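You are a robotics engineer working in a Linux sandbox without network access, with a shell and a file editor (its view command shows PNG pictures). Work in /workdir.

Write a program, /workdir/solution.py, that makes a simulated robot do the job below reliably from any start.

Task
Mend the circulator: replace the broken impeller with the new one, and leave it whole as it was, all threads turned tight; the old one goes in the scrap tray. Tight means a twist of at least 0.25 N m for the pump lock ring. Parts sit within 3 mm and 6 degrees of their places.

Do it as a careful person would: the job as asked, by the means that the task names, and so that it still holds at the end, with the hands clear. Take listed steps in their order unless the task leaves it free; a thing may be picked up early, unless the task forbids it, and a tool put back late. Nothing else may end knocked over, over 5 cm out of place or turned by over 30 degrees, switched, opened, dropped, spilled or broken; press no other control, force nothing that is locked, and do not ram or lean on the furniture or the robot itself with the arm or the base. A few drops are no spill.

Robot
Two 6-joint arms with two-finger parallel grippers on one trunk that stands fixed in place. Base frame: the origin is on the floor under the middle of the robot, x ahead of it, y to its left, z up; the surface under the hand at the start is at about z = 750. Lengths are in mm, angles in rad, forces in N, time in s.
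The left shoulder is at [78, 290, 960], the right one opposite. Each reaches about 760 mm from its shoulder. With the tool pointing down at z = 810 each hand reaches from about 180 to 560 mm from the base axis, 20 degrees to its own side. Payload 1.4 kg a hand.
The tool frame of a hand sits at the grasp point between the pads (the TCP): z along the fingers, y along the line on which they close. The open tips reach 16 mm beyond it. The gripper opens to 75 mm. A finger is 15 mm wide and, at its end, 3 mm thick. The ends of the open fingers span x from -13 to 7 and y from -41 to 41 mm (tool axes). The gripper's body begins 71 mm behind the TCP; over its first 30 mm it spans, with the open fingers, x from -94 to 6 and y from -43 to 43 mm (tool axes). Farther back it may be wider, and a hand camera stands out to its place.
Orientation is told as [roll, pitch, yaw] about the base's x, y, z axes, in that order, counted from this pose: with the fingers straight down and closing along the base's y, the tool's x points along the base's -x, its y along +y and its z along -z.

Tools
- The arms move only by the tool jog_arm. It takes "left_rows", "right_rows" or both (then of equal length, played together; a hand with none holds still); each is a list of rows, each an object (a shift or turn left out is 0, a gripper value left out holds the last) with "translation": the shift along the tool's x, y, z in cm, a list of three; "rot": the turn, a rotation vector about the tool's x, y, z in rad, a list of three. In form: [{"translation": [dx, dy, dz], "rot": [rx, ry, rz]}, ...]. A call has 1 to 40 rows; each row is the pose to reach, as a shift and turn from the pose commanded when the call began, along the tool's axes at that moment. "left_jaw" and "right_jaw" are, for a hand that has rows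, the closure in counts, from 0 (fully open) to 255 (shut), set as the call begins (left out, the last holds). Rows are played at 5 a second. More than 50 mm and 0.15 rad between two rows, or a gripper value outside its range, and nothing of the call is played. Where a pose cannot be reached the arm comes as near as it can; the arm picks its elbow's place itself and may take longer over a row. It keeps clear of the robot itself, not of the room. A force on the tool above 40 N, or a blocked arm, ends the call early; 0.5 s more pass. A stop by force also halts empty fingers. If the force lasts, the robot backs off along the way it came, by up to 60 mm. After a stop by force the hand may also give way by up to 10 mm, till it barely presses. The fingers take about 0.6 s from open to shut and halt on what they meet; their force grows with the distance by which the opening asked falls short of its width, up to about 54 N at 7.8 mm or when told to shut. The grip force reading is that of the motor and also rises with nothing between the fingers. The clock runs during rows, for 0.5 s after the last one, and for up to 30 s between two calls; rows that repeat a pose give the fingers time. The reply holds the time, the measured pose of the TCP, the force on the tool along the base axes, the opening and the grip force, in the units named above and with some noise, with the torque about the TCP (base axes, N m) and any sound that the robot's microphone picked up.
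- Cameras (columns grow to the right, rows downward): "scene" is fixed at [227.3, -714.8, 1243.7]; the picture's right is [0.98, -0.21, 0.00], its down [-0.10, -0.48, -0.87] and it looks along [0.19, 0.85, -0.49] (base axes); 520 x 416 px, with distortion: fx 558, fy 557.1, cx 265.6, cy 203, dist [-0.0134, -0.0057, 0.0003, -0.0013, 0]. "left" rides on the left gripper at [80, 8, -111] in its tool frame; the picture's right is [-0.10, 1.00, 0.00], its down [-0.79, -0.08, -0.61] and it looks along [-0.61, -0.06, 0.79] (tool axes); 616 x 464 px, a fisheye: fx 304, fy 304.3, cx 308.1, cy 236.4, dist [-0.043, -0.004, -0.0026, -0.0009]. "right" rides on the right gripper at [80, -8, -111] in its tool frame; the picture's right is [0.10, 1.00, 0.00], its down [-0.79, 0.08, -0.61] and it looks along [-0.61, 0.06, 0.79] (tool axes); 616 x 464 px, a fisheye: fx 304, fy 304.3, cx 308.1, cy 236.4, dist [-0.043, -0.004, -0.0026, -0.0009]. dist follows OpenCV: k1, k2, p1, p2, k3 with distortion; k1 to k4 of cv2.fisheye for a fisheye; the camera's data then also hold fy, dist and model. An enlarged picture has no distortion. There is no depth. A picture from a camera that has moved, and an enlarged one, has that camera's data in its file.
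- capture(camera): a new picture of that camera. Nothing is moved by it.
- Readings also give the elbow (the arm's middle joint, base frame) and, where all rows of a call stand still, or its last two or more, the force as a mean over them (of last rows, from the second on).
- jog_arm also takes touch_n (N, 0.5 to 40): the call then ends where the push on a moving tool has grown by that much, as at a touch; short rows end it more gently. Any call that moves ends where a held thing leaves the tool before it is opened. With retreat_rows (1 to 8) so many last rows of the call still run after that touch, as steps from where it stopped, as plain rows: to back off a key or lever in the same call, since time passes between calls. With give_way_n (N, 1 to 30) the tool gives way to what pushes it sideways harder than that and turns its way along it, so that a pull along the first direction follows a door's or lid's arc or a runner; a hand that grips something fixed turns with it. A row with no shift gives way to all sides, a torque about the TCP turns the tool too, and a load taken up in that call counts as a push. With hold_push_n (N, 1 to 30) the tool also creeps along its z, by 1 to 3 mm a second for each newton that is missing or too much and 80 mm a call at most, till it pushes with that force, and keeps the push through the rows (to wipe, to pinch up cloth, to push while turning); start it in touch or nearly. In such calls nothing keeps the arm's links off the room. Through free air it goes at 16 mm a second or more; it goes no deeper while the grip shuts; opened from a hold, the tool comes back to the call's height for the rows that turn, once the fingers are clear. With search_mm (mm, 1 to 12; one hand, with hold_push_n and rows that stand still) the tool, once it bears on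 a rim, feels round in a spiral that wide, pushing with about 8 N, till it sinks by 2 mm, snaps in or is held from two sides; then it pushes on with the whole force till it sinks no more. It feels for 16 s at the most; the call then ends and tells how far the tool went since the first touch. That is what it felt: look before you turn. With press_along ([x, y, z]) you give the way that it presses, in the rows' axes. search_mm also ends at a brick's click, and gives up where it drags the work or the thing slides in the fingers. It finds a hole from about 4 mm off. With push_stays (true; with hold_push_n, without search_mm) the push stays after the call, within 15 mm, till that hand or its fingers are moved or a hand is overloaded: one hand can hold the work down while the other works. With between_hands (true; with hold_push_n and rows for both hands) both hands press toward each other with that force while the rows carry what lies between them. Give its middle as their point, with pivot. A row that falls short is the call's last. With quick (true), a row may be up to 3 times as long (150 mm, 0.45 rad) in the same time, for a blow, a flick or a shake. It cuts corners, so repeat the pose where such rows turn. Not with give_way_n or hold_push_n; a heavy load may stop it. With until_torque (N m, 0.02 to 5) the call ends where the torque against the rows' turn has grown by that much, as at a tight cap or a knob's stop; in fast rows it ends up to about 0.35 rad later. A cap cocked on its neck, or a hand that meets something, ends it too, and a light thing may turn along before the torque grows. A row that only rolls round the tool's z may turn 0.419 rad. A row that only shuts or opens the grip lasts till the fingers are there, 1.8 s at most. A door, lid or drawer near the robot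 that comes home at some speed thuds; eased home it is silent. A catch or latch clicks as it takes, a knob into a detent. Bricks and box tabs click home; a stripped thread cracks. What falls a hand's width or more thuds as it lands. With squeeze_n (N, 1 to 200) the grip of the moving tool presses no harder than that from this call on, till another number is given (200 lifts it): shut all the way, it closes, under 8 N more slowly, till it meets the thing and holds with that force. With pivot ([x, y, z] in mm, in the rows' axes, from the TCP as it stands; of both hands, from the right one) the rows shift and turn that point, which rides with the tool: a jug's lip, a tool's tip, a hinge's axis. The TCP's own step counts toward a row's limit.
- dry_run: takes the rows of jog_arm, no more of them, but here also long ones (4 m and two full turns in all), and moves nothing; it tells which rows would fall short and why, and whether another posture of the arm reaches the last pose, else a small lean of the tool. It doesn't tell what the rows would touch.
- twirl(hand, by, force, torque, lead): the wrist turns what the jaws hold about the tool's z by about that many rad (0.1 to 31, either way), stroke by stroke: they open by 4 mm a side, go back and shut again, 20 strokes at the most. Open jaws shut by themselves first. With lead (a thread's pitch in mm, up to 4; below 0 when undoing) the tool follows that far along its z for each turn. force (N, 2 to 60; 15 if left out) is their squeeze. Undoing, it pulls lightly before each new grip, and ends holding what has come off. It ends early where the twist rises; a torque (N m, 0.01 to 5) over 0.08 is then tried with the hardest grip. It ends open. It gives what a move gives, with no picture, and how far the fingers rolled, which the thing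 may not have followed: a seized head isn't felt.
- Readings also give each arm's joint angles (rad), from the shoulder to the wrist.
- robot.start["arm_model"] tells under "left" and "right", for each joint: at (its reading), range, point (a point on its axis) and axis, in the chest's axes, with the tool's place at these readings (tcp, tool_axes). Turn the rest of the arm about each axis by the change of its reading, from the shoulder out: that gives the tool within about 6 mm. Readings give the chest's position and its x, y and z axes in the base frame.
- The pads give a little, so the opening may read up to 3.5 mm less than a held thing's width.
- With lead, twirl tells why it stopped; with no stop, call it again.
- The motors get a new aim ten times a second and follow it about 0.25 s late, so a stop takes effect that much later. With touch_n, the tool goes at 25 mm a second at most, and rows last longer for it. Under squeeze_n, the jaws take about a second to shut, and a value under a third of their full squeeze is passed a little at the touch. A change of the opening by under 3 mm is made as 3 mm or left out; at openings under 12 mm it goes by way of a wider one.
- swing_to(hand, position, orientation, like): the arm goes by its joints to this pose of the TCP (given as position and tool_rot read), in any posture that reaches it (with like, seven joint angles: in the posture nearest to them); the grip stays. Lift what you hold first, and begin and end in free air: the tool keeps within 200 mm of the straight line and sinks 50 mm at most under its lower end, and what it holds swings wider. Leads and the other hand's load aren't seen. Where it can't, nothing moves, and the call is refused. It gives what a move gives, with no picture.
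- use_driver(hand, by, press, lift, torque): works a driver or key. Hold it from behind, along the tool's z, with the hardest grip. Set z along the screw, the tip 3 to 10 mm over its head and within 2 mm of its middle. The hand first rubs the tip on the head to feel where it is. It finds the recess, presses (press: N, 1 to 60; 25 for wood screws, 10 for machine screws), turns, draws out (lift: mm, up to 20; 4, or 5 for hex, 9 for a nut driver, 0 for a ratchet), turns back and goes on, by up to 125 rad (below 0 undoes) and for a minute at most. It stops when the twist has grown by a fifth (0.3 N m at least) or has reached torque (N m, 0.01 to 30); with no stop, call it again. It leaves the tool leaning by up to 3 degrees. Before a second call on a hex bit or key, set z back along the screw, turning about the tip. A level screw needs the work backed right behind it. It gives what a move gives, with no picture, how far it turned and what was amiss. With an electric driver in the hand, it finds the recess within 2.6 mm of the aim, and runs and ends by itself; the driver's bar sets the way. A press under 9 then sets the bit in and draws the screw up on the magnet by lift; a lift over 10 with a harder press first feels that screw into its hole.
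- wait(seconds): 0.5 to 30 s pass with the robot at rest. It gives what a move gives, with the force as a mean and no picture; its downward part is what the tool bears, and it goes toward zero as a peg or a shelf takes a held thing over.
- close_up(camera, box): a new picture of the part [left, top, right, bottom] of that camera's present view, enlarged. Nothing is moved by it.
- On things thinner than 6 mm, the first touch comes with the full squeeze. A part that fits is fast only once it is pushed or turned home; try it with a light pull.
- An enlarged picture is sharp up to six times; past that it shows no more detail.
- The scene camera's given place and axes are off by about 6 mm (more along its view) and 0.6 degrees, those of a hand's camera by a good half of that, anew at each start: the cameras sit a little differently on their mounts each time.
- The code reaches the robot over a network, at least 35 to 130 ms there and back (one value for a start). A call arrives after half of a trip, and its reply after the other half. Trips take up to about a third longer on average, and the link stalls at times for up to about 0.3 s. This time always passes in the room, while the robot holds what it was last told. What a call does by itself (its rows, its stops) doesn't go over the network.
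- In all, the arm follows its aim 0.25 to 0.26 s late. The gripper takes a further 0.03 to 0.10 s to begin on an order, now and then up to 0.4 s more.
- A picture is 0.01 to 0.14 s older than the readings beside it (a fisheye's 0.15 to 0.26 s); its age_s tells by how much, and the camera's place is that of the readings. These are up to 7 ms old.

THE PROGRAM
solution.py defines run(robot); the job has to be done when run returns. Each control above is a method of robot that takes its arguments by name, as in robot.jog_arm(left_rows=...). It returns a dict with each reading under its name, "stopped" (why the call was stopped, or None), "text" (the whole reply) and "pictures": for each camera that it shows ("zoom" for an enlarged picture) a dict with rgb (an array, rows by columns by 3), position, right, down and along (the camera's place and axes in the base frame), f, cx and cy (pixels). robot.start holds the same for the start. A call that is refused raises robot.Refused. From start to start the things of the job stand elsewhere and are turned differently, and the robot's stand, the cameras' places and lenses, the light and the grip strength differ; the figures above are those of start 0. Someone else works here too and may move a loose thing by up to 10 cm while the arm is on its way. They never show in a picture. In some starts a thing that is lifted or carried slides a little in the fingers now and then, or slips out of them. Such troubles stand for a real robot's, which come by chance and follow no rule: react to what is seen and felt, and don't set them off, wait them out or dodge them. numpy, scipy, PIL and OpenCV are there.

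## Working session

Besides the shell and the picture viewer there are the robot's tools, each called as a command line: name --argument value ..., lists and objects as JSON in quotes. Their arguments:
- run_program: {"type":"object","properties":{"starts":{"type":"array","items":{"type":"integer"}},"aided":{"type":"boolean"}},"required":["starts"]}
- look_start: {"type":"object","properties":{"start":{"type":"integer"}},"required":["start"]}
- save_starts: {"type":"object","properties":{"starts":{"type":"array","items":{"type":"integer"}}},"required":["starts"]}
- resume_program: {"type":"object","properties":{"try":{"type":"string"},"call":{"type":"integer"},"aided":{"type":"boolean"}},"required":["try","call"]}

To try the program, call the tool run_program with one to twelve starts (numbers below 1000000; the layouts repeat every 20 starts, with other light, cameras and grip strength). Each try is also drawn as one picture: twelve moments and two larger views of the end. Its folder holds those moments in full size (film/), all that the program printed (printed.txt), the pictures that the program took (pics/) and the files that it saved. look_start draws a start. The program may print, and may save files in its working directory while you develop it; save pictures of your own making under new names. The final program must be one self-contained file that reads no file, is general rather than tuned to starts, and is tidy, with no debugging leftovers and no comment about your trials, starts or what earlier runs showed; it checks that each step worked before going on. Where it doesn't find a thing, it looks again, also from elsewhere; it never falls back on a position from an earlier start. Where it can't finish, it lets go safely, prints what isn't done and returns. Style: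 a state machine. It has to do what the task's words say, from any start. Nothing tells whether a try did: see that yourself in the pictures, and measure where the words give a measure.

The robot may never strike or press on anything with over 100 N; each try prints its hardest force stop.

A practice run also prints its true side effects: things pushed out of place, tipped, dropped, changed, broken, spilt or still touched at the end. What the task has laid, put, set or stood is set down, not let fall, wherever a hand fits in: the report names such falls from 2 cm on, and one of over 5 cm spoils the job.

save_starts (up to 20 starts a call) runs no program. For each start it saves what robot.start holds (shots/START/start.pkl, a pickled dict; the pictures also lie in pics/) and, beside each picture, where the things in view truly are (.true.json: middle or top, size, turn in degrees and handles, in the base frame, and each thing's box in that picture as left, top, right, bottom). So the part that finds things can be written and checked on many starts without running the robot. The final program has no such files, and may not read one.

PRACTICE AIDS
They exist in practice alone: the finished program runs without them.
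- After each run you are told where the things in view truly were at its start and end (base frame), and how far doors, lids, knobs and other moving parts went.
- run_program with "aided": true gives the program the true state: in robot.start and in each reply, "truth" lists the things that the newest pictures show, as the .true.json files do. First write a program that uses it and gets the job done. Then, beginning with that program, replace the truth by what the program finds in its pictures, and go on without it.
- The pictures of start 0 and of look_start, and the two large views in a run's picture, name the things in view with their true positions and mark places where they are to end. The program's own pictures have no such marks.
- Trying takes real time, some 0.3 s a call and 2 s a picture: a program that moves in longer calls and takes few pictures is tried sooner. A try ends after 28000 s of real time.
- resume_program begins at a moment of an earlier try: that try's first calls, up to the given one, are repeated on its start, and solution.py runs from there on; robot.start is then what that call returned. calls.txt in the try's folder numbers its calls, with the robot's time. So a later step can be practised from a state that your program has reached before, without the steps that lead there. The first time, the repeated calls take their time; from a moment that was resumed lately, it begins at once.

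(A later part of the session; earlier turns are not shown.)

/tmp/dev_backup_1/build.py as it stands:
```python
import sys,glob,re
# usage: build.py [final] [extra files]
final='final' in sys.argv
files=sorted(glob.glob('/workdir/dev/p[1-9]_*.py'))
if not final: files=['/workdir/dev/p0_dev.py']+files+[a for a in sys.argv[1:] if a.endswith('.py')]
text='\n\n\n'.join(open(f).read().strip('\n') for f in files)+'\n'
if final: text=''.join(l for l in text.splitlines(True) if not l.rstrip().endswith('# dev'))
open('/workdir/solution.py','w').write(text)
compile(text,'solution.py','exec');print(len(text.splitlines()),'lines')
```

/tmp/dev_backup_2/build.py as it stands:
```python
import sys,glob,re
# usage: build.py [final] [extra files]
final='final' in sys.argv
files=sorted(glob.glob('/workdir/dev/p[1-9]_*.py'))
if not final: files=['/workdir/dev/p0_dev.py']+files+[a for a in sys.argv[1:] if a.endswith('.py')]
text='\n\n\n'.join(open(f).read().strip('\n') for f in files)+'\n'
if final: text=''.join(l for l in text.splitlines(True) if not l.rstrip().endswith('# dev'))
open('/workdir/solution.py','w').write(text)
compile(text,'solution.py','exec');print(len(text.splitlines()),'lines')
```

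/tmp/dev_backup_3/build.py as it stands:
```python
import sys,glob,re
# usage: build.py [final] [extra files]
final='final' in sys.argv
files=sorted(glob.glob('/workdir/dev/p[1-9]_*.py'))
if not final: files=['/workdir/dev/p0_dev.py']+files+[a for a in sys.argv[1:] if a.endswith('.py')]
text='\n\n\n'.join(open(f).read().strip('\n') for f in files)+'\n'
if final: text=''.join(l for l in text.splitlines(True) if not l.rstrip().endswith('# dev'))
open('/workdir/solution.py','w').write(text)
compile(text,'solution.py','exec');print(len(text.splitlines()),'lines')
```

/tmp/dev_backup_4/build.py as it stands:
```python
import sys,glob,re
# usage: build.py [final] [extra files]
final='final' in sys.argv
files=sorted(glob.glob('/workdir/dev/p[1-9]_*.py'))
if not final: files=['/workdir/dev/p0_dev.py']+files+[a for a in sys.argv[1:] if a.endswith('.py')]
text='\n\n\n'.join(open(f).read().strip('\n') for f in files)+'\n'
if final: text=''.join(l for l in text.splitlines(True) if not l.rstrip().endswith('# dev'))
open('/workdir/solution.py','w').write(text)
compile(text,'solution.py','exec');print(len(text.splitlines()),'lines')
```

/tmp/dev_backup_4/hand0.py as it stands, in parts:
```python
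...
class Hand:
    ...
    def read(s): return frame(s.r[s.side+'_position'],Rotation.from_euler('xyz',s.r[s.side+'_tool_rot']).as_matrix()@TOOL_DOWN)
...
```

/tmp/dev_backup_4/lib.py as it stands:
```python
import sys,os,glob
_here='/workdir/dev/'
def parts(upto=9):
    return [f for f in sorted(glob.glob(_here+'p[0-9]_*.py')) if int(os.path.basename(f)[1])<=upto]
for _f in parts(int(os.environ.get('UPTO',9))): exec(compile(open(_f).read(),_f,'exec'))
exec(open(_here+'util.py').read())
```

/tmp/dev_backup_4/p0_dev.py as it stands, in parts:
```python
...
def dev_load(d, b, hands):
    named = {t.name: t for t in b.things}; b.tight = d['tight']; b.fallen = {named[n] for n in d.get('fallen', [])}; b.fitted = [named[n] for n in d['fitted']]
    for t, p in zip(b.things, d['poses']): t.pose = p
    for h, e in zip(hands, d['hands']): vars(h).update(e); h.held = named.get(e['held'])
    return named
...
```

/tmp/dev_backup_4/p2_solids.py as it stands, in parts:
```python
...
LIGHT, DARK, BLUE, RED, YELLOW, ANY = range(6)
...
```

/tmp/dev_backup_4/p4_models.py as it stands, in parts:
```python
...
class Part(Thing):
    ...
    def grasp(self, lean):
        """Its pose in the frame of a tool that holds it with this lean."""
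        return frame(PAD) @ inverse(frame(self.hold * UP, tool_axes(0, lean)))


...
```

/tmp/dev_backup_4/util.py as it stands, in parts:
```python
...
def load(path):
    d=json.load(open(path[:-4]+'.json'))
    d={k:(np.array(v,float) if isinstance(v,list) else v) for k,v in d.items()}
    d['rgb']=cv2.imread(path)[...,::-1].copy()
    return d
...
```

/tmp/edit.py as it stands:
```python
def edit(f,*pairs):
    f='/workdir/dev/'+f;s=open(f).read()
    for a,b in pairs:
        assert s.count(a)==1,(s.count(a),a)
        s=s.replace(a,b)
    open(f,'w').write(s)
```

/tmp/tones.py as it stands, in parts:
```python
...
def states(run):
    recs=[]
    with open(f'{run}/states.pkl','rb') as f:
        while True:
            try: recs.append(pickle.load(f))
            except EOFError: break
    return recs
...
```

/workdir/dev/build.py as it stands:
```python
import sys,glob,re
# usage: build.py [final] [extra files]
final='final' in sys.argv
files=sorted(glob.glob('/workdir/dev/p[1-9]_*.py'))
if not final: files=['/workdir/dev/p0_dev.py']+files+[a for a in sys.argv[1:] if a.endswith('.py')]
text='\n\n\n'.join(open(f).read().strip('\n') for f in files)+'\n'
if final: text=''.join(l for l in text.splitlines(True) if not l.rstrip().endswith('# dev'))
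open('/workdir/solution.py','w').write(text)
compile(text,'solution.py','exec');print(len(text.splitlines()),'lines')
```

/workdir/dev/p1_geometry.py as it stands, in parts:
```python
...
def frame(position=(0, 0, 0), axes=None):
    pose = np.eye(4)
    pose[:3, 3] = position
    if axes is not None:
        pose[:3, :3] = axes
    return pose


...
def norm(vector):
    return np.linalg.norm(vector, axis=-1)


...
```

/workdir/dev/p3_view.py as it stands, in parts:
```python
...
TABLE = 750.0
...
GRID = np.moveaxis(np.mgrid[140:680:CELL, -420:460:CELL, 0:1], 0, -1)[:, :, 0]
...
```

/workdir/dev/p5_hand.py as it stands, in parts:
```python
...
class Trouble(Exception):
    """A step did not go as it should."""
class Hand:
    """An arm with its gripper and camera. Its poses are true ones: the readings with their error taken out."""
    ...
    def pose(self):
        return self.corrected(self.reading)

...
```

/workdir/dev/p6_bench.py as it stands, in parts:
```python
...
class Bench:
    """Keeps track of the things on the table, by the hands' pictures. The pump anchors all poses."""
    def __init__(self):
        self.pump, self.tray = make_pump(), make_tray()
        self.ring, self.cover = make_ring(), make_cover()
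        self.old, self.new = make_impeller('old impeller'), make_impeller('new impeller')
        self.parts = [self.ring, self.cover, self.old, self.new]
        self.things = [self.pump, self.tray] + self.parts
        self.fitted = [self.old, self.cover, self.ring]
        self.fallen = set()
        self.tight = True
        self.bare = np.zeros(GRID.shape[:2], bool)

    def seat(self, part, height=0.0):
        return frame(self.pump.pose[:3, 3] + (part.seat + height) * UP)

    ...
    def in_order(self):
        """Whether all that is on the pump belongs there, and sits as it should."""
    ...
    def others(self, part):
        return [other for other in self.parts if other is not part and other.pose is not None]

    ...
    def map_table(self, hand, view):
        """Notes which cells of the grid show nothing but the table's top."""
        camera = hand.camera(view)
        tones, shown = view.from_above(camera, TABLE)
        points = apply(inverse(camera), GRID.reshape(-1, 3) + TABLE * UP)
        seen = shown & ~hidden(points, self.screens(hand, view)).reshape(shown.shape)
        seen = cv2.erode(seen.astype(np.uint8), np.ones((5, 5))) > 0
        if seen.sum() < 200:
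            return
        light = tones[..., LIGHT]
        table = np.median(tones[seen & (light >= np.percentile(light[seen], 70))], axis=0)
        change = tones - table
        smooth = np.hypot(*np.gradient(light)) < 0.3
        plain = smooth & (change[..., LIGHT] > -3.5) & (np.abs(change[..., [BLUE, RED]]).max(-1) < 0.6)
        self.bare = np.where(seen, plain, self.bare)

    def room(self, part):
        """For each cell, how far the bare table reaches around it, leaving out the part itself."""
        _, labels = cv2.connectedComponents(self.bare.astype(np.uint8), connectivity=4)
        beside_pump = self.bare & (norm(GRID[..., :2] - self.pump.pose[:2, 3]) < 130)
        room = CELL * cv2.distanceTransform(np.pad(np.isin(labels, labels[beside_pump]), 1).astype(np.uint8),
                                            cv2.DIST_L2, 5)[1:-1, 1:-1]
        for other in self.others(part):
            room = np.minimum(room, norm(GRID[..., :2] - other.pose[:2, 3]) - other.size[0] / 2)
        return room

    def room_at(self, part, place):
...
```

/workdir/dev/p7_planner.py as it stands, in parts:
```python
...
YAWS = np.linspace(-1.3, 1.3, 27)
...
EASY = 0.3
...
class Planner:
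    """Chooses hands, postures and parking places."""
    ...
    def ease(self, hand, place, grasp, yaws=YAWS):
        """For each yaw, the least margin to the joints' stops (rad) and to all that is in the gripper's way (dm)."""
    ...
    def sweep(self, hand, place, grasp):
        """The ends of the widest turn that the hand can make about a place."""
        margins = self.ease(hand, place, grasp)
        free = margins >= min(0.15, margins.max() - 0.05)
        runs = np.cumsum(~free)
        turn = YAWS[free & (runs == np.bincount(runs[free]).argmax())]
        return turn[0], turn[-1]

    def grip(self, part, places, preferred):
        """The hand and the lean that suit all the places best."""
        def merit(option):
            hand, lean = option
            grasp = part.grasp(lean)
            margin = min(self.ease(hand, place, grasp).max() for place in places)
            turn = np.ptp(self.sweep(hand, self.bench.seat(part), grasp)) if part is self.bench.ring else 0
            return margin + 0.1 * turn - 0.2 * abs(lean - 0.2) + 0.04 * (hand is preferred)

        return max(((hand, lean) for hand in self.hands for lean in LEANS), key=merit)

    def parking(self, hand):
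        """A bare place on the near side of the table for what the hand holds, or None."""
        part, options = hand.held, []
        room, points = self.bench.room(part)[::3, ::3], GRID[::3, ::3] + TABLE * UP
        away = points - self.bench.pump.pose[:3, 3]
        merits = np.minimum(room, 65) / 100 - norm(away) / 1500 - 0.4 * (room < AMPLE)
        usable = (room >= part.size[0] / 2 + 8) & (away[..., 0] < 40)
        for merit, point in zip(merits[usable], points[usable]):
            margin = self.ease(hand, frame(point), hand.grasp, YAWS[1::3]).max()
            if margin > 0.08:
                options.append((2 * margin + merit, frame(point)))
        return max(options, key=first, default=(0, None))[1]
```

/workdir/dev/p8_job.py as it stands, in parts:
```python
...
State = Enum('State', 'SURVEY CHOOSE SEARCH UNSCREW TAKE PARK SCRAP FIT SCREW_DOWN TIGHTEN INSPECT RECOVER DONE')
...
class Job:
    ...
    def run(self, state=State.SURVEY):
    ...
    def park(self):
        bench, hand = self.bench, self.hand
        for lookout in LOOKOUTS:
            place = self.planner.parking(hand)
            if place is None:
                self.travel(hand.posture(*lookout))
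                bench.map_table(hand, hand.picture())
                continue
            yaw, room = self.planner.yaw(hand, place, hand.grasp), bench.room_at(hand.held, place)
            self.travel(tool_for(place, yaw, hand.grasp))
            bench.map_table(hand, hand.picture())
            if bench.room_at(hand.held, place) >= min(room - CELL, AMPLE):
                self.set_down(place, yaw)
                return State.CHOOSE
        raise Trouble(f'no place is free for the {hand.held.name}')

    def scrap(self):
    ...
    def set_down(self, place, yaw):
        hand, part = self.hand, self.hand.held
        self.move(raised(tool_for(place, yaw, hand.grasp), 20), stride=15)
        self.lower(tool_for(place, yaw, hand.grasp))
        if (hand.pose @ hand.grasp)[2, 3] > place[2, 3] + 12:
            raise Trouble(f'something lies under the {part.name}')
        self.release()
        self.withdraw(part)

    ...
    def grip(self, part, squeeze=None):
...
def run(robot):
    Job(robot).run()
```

View /tmp/rooms.png

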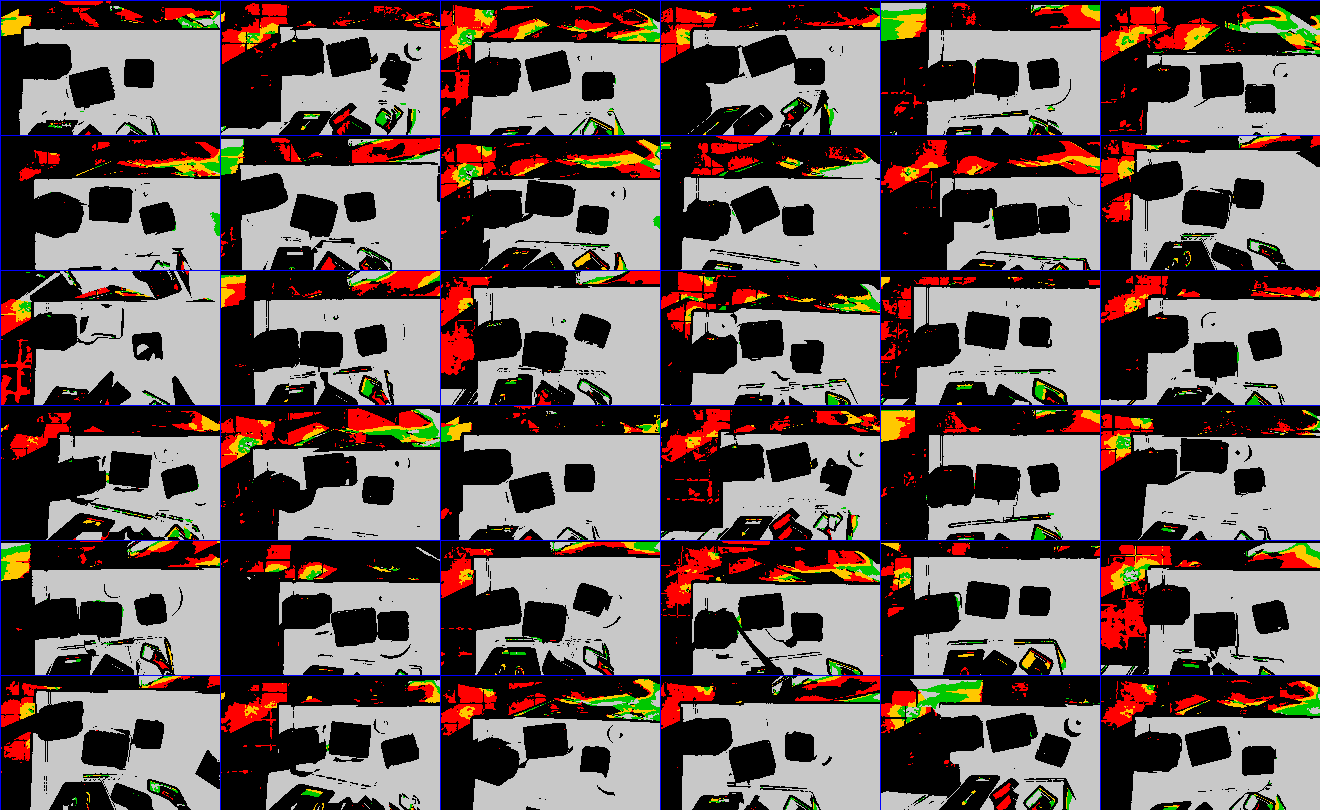

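```bash
cd /workdir && cp -r dev /tmp/dev_backup_5 && python3 - <<'E'
exec(open('/tmp/edit.py').read())
edit('p6_bench.py',("(change[..., LIGHT] > -3.5)","(change[..., LIGHT] > -2)"),
("""        self.bare = np.zeros(GRID.shape[:2], bool)
""","""        self.bare = np.zeros(GRID.shape[:2], bool)
        self.shunned = []
"""),
("""        for other in self.others(part):
            room = np.minimum(room, norm(GRID[..., :2] - other.pose[:2, 3]) - other.size[0] / 2)
        return room
""","""        taken = [(other.pose, other.size[0] / 2) for other in self.others(part)]
        for place, radius in taken + [(place, 30) for place in self.shunned]:
            room = np.minimum(room, norm(GRID[..., :2] - place[:2, 3]) - radius)
        return room
"""))
edit('p7_planner.py',
("""        \"\"\"The hand and the lean that suit all the places best.\"\"\"
        def merit(option):
""","""        \"\"\"The hand and the lean that best suit all the places, and a parking place if the part will need one.\"\"\"
        bench = self.bench

        def merit(option):
"""),
("""            turn = np.ptp(self.sweep(hand, self.bench.seat(part), grasp)) if part is self.bench.ring else 0
            return margin + 0.1 * turn - 0.2 * abs(lean - 0.2) + 0.04 * (hand is preferred)
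""","""            turn = np.ptp(self.sweep(hand, bench.seat(part), grasp)) if part is bench.ring else 0
            parking = 0 if part is bench.old or bench.in_order() else self.parking(hand, part, grasp)[0]
            return margin + 0.1 * turn + 0.3 * parking - 0.2 * abs(lean - 0.2) + 0.04 * (hand is preferred)
"""),
("""    def parking(self, hand):
        \"\"\"A bare place on the near side of the table for what the hand holds, or None.\"\"\"
        part, options = hand.held, []
""","""    def parking(self, hand, part, grasp):
        \"\"\"The best bare place for the part on the near side of the table, or None, after its merit.\"\"\"
"""),
("""        for merit, point in zip(merits[usable], points[usable]):
            margin = self.ease(hand, frame(point), hand.grasp, YAWS[1::3]).max()
            if margin > 0.08:
                options.append((2 * margin + merit, frame(point)))
        return max(options, key=first, default=(0, None))[1]
""","""        best = (-1, None)
        for merit, point in sorted(zip(merits[usable], points[usable]), key=first, reverse=True):
            if merit + 2 * EASY <= best[0]:
                break
            margin = self.ease(hand, frame(point), grasp, YAWS[1::3]).max()
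            if margin > 0.08:
                best = max(best, (merit + 2 * margin, frame(point)), key=first)
        return best
"""))
edit('p8_job.py',
("place = self.planner.parking(hand)","_, place = self.planner.parking(hand, hand.held, hand.grasp)"),
("""        raise Trouble(f'no place is free for the {hand.held.name}')
""","""        print(f'The {hand.side} hand reaches no free place for the {hand.held.name}.')
        return State.FIT
"""),
("""        if (hand.pose @ hand.grasp)[2, 3] > place[2, 3] + 12:
            raise Trouble(f'something lies under the {part.name}')
""","""        if not -25 < (hand.pose @ hand.grasp - place)[2, 3] < 12:
            self.bench.shunned.append(place)
            raise Trouble(f'the {part.name} does not come to rest at the height it should')
"""))
E
cat > /tmp/handchoice2.py <<'E'
exec(open('/workdir/dev/lib.py').read())
import sys,time
from multiprocessing import Pool
def one(run):
    recs=[];out=[]
    with open(f'{run}/states.pkl','rb') as f:
        while True:
            try: recs.append(pickle.load(f))
            except EOFError: break
    for i,d in enumerate(recs):
        if not (d['state']=='UNSCREW' or d['state']=='TAKE' and d['part']=='cover' and 'cover' in d['fitted']): continue
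        b=Bench();hands=[Hand.__new__(Hand),Hand.__new__(Hand)];named=dev_load(d,b,hands)
        b.bare=np.unpackbits(d['bare'])[:b.bare.size].reshape(b.bare.shape)>0
        pl=Planner(b,hands);part=named[d['part']]
        t=time.process_time()
        h,lean=pl.grip(part,[b.seat(part)],hands[d['hand']=='right']);t=time.process_time()-t
        k=int(run.split('start')[1])
        was=(recs[i+1]['hand'],recs[i+1]['lean'])
        if was!=(h.side,lean) or t>8: out.append((k%20,f"{k%20:2d} {k:3d} {d['part'][-5:]:5s} was {was} now {h.side} {lean} park {pl.parking(h,part,part.grasp(lean))[0]:.2f} {t:.1f}s"))
    return out
runs=[r for p in ('023','028','021','034') for r in sorted(glob.glob(f'/workdir/runs/{p}_start*'))]
with Pool(2) as P: res=sum(P.map(one,runs),[])
for k,l in sorted(res): print(l)
E
python3 /tmp/handchoice2.py
```

```text
 3  43 cover was ('right', 0.2) now left 0.3 park 1.07 3.9s
 3 103 cover was ('right', 0.2) now left 0.3 park 1.07 4.0s
 3 143 cover was ('right', 0.2) now left 0.3 park 1.07 4.9s
 4  44 cover was ('left', 0.2) now left 0.3 park 1.14 0.6s
 5 105  ring was ('left', 0.4) now left 0.5 park 1.15 1.8s
19  39  ring was ('right', 0.2) now right 0.3 park 0.99 3.5s
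19  39 cover was ('right', 0.2) now right 0.3 park 1.02 2.7s
```

```bash
cd /workdir && python3 - <<'E'
exec(open('/tmp/edit.py').read())
edit('p7_planner.py',("The best bare place for the part on the near side of the table, or None, after its merit.","The merit of the best bare place for the part on the near side of the table, and that place or None."))
E
cat > dev/x_park.py <<'E'
_parking = Planner.parking
X = dict(void=False, barred=set())
def parking(self, hand, part, grasp):
    if hand.held is part and not X['void']:
        X['void'] = True
        return 1, frame((240, 60 * np.sign(hand.base[1]), TABLE))
    if hand.held is part and part.name not in [name for _, name in X['barred']]:
        X['barred'].add((hand.side, part.name))
    if (hand.side, part.name) in X['barred']:
        return -1, None
    return _parking(self, hand, part, grasp)
Planner.parking = parking
E
python3 dev/build.py dev/x_park.py
```

```text
1493 lines
```

run_program --starts '[143,131]' --aided true

```text
start 143: the program ran to its end; ended at 869 s after 518 calls; force stops 0; side effects: none; picture: runs/035_start143/film.png
truly, at the start (base frame, mm): circulator motor middle [415.0, -14.0, 792.0], turned -83.0 degrees; new impeller middle [452.0, 173.0, 772.0], turned -102.0 degrees; pump cover middle [415.0, -14.0, 841.0], turned -83.0 degrees; pump lock ring middle [415.0, -14.0, 828.0], turned -83.0 degrees; scrap top [477.0, -192.0, 754.0], turned -89.0 degrees; impeller board middle [469.0, 170.0, 755.0], turned -91.0 degrees; scrap tray middle [477.0, -192.0, 764.0], turned -89.0 degrees; circulator leaflet middle [684.0, 131.0, 883.0], turned -83.0 degrees
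truly, at the end (base frame, mm): circulator motor middle [415.0, -14.0, 792.0], turned -83.0 degrees; pump cover middle [415.0, -14.0, 841.0], turned -82.0 degrees; pump lock ring middle [415.0, -14.0, 828.0], turned 19.0 degrees; broken impeller middle [479.0, -195.0, 768.0], turned -83.0 degrees; scrap top [477.0, -192.0, 754.0], turned -89.0 degrees; scrap tray middle [477.0, -192.0, 764.0], turned -89.0 degrees; impeller board middle [469.0, 170.0, 755.0], turned -91.0 degrees
truly, parts that move: pizza box lid flap turns from 90 (shut) to 0 (open) degrees: 0 at the start, 0 to 0 on the way, 0 at the end; pizza box left lid wing turns from 90 (shut) to 0 (open) degrees: 0 at the start, 0 to 0 on the way, 0 at the end; spray bottle trigger turns from 0 (shut) to 20 (open) degrees: -0 at the start, -0 to -0 on the way, -0 at the end
PARK: the lock ring does not come to rest at the height it should
The right hand reaches no free place for the lock ring.
The left hand reaches no free place for the cover.
TAKE: the lock ring has moved
The lock ring is turned to 0.55 N m.
The circulator has its new impeller and is tight; the old one is in the scrap tray.

start 131: the program ran to its end; ended at 937 s after 552 calls; force stops 0; side effects: none; picture: runs/035_start131/film.png
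truly, at the start (base frame, mm): circulator motor middle [416.0, 9.0, 792.0], turned -76.0 degrees; new impeller middle [470.0, 211.0, 772.0], turned -88.0 degrees; pump cover middle [416.0, 9.0, 841.0], turned -76.0 degrees; pump lock ring middle [416.0, 9.0, 828.0], turned -76.0 degrees; scrap top [436.0, -190.0, 754.0], turned -94.0 degrees; scrap tray middle [436.0, -190.0, 764.0], turned -94.0 degrees; impeller board middle [470.0, 211.0, 755.0], turned -88.0 degrees; circulator leaflet middle [685.0, 68.0, 883.0], turned -84.0 degrees
truly, at the end (base frame, mm): circulator motor middle [415.0, 9.0, 792.0], turned -76.0 degrees; pump cover middle [416.0, 9.0, 841.0], turned -76.0 degrees; pump lock ring middle [415.0, 9.0, 828.0], turned 137.0 degrees; broken impeller middle [440.0, -192.0, 768.0], turned -78.0 degrees; scrap top [436.0, -190.0, 754.0], turned -94.0 degrees; scrap tray middle [436.0, -190.0, 764.0], turned -94.0 degrees; impeller board middle [470.0, 211.0, 755.0], turned -88.0 degrees
truly, parts that move: pizza box lid flap turns from 90 (shut) to 0 (open) degrees: 0 at the start, 0 to 0 on the way, 0 at the end
PARK: the lock ring does not come to rest at the height it should
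The left hand reaches no free place for the lock ring.
The left hand reaches no free place for the cover.
TAKE: the lock ring has moved
The lock ring is turned to 0.63 N m.
The circulator has its new impeller and is tight; the old one is in the scrap tray.
```

```bash
cd /workdir; for s in 143 131; do echo "--- $s"; grep "^==\|TROUBLE\|plan" runs/035_start$s/log.txt | grep -v CHOOSE | cut -c1-110 | tr '\n' ';' | fold -w 220; echo; grep "truth" runs/035_start$s/log.txt | tail -1 | cut -c1-330; done; python3 /tmp/events.py 035 | cut -c1-170
```

```text
--- 143
== SURVEY None call 0 t0;== UNSCREW lock ring call 6 t21;   plan right 0.2 0.0;== PARK lock ring call 95 t215;   TROUBLE the lock ring does not come to rest at the height it should;== RECOVER lock ring call 102 t228;== P
ARK lock ring call 105 t235;== FIT lock ring call 113 t245;== UNSCREW lock ring call 140 t283;   plan left 0.3 -0.2;== PARK lock ring call 167 t332;== TAKE cover call 175 t347;   plan left 0.3 0.0;== PARK cover call 191 
t370;== FIT cover call 199 t381;== TAKE cover call 222 t407;   plan right 0.2 0.0;== PARK cover call 239 t436;== TAKE old impeller call 249 t451;   plan right 0.2 0.0;== SCRAP old impeller call 265 t472;== TAKE new impel
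ler call 278 t490;   plan left 0.3 0.0;== FIT new impeller call 294 t515;== TAKE cover call 321 t543;   plan right 0.2 -0.4;== FIT cover call 337 t568;== TAKE lock ring call 361 t594;   plan left 0.3 0.0;   TROUBLE the l
ock ring has moved;== RECOVER lock ring call 370 t609;== TAKE lock ring call 373 t624;   plan left 0.3 0.0;== FIT lock ring call 387 t644;== SCREW_DOWN None call 411 t675;   plan right 0.2 0.0;== TIGHTEN None call 505 t8
50;== INSPECT None call 512 t859;   plan right 0.2 0.0;
      truth [('motor', [415.0, -14.0, 792.0], -83.0, 0), ('new', [415.0, -14.0, 828.0], -103.0, 0), ('cover', [415.0, -14.0, 841.0], -82.0, 0), ('ring', [415.0, -14.0, 828.0], 19.0, 0), ('tray', [477.0, -192.0, 764.0], -89.0, 0), ('broken', [479.0, -195.0, 768.0], -83.0, 0)]
--- 131
== SURVEY None call 0 t0;== UNSCREW lock ring call 6 t21;   plan left 0.3 0.0;== PARK lock ring call 115 t248;   TROUBLE the lock ring does not come to rest at the height it should;== RECOVER lock ring call 122 t263;== P
ARK lock ring call 125 t271;== FIT lock ring call 133 t281;== UNSCREW lock ring call 167 t325;   plan right 0.5 0.0;== PARK lock ring call 195 t381;== TAKE cover call 203 t396;   plan left 0.2 0.0;== PARK cover call 220 
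t428;== FIT cover call 228 t439;== TAKE cover call 251 t467;   plan right 0.3 0.0;== PARK cover call 268 t498;== TAKE old impeller call 276 t512;   plan right 0.2 0.0;== SCRAP old impeller call 292 t532;== TAKE new impel
ler call 303 t548;   plan left 0.2 0.0;== FIT new impeller call 319 t573;== TAKE cover call 344 t602;   plan left 0.3 -0.6;== FIT cover call 359 t623;== TAKE lock ring call 383 t649;   plan left 0.2 0.1;   TROUBLE the lo
ck ring has moved;== RECOVER lock ring call 391 t659;== TAKE lock ring call 394 t675;   plan left 0.2 0.0;== FIT lock ring call 408 t695;== SCREW_DOWN None call 443 t743;   plan left 0.2 0.0;== TIGHTEN None call 537 t912
;== INSPECT None call 546 t924;   plan right 0.2 0.0;
      truth [('motor', [415.0, 9.0, 792.0], -76.0, 0), ('new', [415.0, 9.0, 828.0], -88.0, 0), ('cover', [416.0, 9.0, 841.0], -76.0, 0), ('ring', [415.0, 9.0, 828.0], 137.0, 0), ('tray', [436.0, -190.0, 764.0], -94.0, 0), ('broken', [440.0, -192.0, 768.0], -78.0, 0)]
===== 35_start131
   #122 PARK lock ring call TROUBLE the lock ring does not come to rest at the height it should
   #296 SCRAP old impeller  moved broken [ 435. -187.  871.] [ 437. -192.  817.] tilt 2
   #302 SCRAP old impeller  moved broken [ 437. -192.  817.] [ 440. -192.  768.] tilt 0
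   #389 TAKE lock ring call moved ring [361. 145. 758.] [359. 216. 758.] tilt 0
   #389 TAKE lock ring call TROUBLE the lock ring has moved
   #543 TIGHTEN None call 5 twists [0.0, 0.22, 0.32, 0.44, 0.5, 0.63]
===== 35_start143
   #102 PARK lock ring call TROUBLE the lock ring does not come to rest at the height it should
   #268 SCRAP old impeller  moved broken [ 461. -189.  870.] [ 482. -193.  875.] tilt 1
   #271 SCRAP old impeller  moved broken [ 482. -193.  875.] [ 480. -195.  815.] tilt 2
   #277 SCRAP old impeller  moved broken [ 480. -195.  815.] [ 479. -195.  768.] tilt 0
   #368 TAKE lock ring call moved ring [398. 277. 758.] [494. 300. 758.] tilt 0
   #368 TAKE lock ring call TROUBLE the lock ring has moved
   #509 TIGHTEN None call 5 twists [0.0, 0.18, 0.47, 0.55]
```

View /workdir/runs/035_start143/film.png

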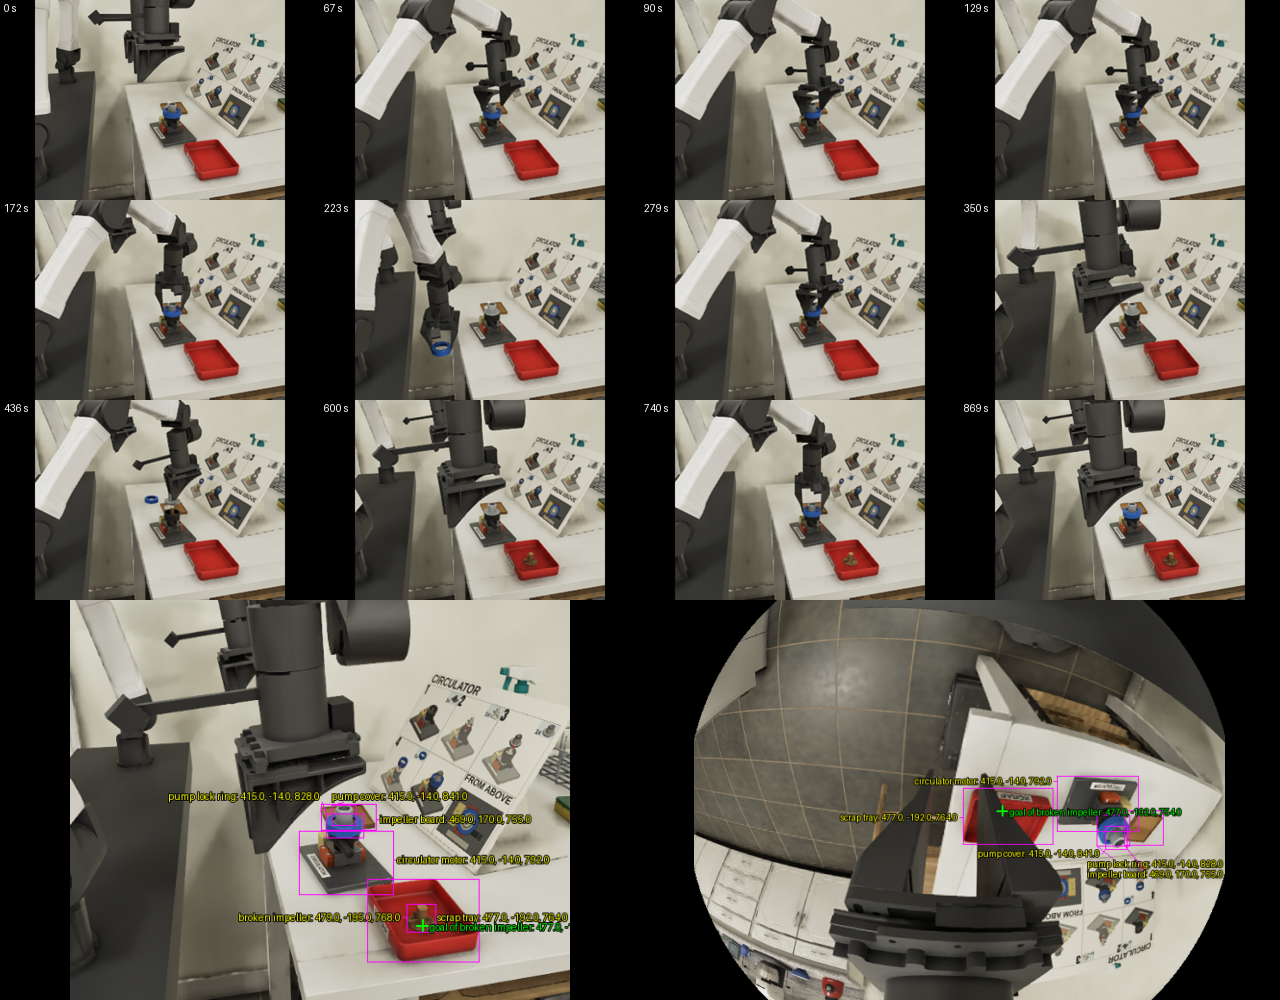

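```bash
cd /workdir && python3 dev/build.py final; awk 'length>120' solution.py; grep -n "# dev\|open(\|pickle\|truth\|dev(" solution.py; diff /tmp/solution_final_2.py solution.py; cp solution.py /tmp/solution_final_3.py
```

```text
1415 lines
656a657
>         self.shunned = []
873c874
<         plain = smooth & (change[..., LIGHT] > -3.5) & (np.abs(change[..., [BLUE, RED]]).max(-1) < 0.6)
---
>         plain = smooth & (change[..., LIGHT] > -2) & (np.abs(change[..., [BLUE, RED]]).max(-1) < 0.6)
882,883c883,885
<         for other in self.others(part):
<             room = np.minimum(room, norm(GRID[..., :2] - other.pose[:2, 3]) - other.size[0] / 2)
---
>         taken = [(other.pose, other.size[0] / 2) for other in self.others(part)]
>         for place, radius in taken + [(place, 30) for place in self.shunned]:
>             room = np.minimum(room, norm(GRID[..., :2] - place[:2, 3]) - radius)
942c944,946
<         """The hand and the lean that suit all the places best."""
---
>         """The hand and the lean that best suit all the places, and a parking place if the part will need one."""
>         bench = self.bench
> 
947,948c951,953
<             turn = np.ptp(self.sweep(hand, self.bench.seat(part), grasp)) if part is self.bench.ring else 0
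<             return margin + 0.1 * turn - 0.2 * abs(lean - 0.2) + 0.04 * (hand is preferred)
---
>             turn = np.ptp(self.sweep(hand, bench.seat(part), grasp)) if part is bench.ring else 0
>             parking = 0 if part is bench.old or bench.in_order() else self.parking(hand, part, grasp)[0]
>             return margin + 0.1 * turn + 0.3 * parking - 0.2 * abs(lean - 0.2) + 0.04 * (hand is preferred)
952,954c957,958
<     def parking(self, hand):
<         """A bare place on the near side of the table for what the hand holds, or None."""
<         part, options = hand.held, []
---
>     def parking(self, hand, part, grasp):
>         """The merit of the best bare place for the part on the near side of the table, and that place or None."""
959,960c963,967
<         for merit, point in zip(merits[usable], points[usable]):
<             margin = self.ease(hand, frame(point), hand.grasp, YAWS[1::3]).max()
---
>         best = (-1, None)
>         for merit, point in sorted(zip(merits[usable], points[usable]), key=first, reverse=True):
>             if merit + 2 * EASY <= best[0]:
>                 break
>             margin = self.ease(hand, frame(point), grasp, YAWS[1::3]).max()
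962,963c969,970
<                 options.append((2 * margin + merit, frame(point)))
<         return max(options, key=first, default=(0, None))[1]
---
>                 best = max(best, (merit + 2 * margin, frame(point)), key=first)
>         return best
1073c1080
<             place = self.planner.parking(hand)
---
>             _, place = self.planner.parking(hand, hand.held, hand.grasp)
1084c1091,1092
<         raise Trouble(f'no place is free for the {hand.held.name}')
---
>         print(f'The {hand.side} hand reaches no free place for the {hand.held.name}.')
>         return State.FIT
1343,1344c1351,1353
<         if (hand.pose @ hand.grasp)[2, 3] > place[2, 3] + 12:
<             raise Trouble(f'something lies under the {part.name}')
---
>         if not -25 < (hand.pose @ hand.grasp - place)[2, 3] < 12:
>             self.bench.shunned.append(place)
>             raise Trouble(f'the {part.name} does not come to rest at the height it should')
```

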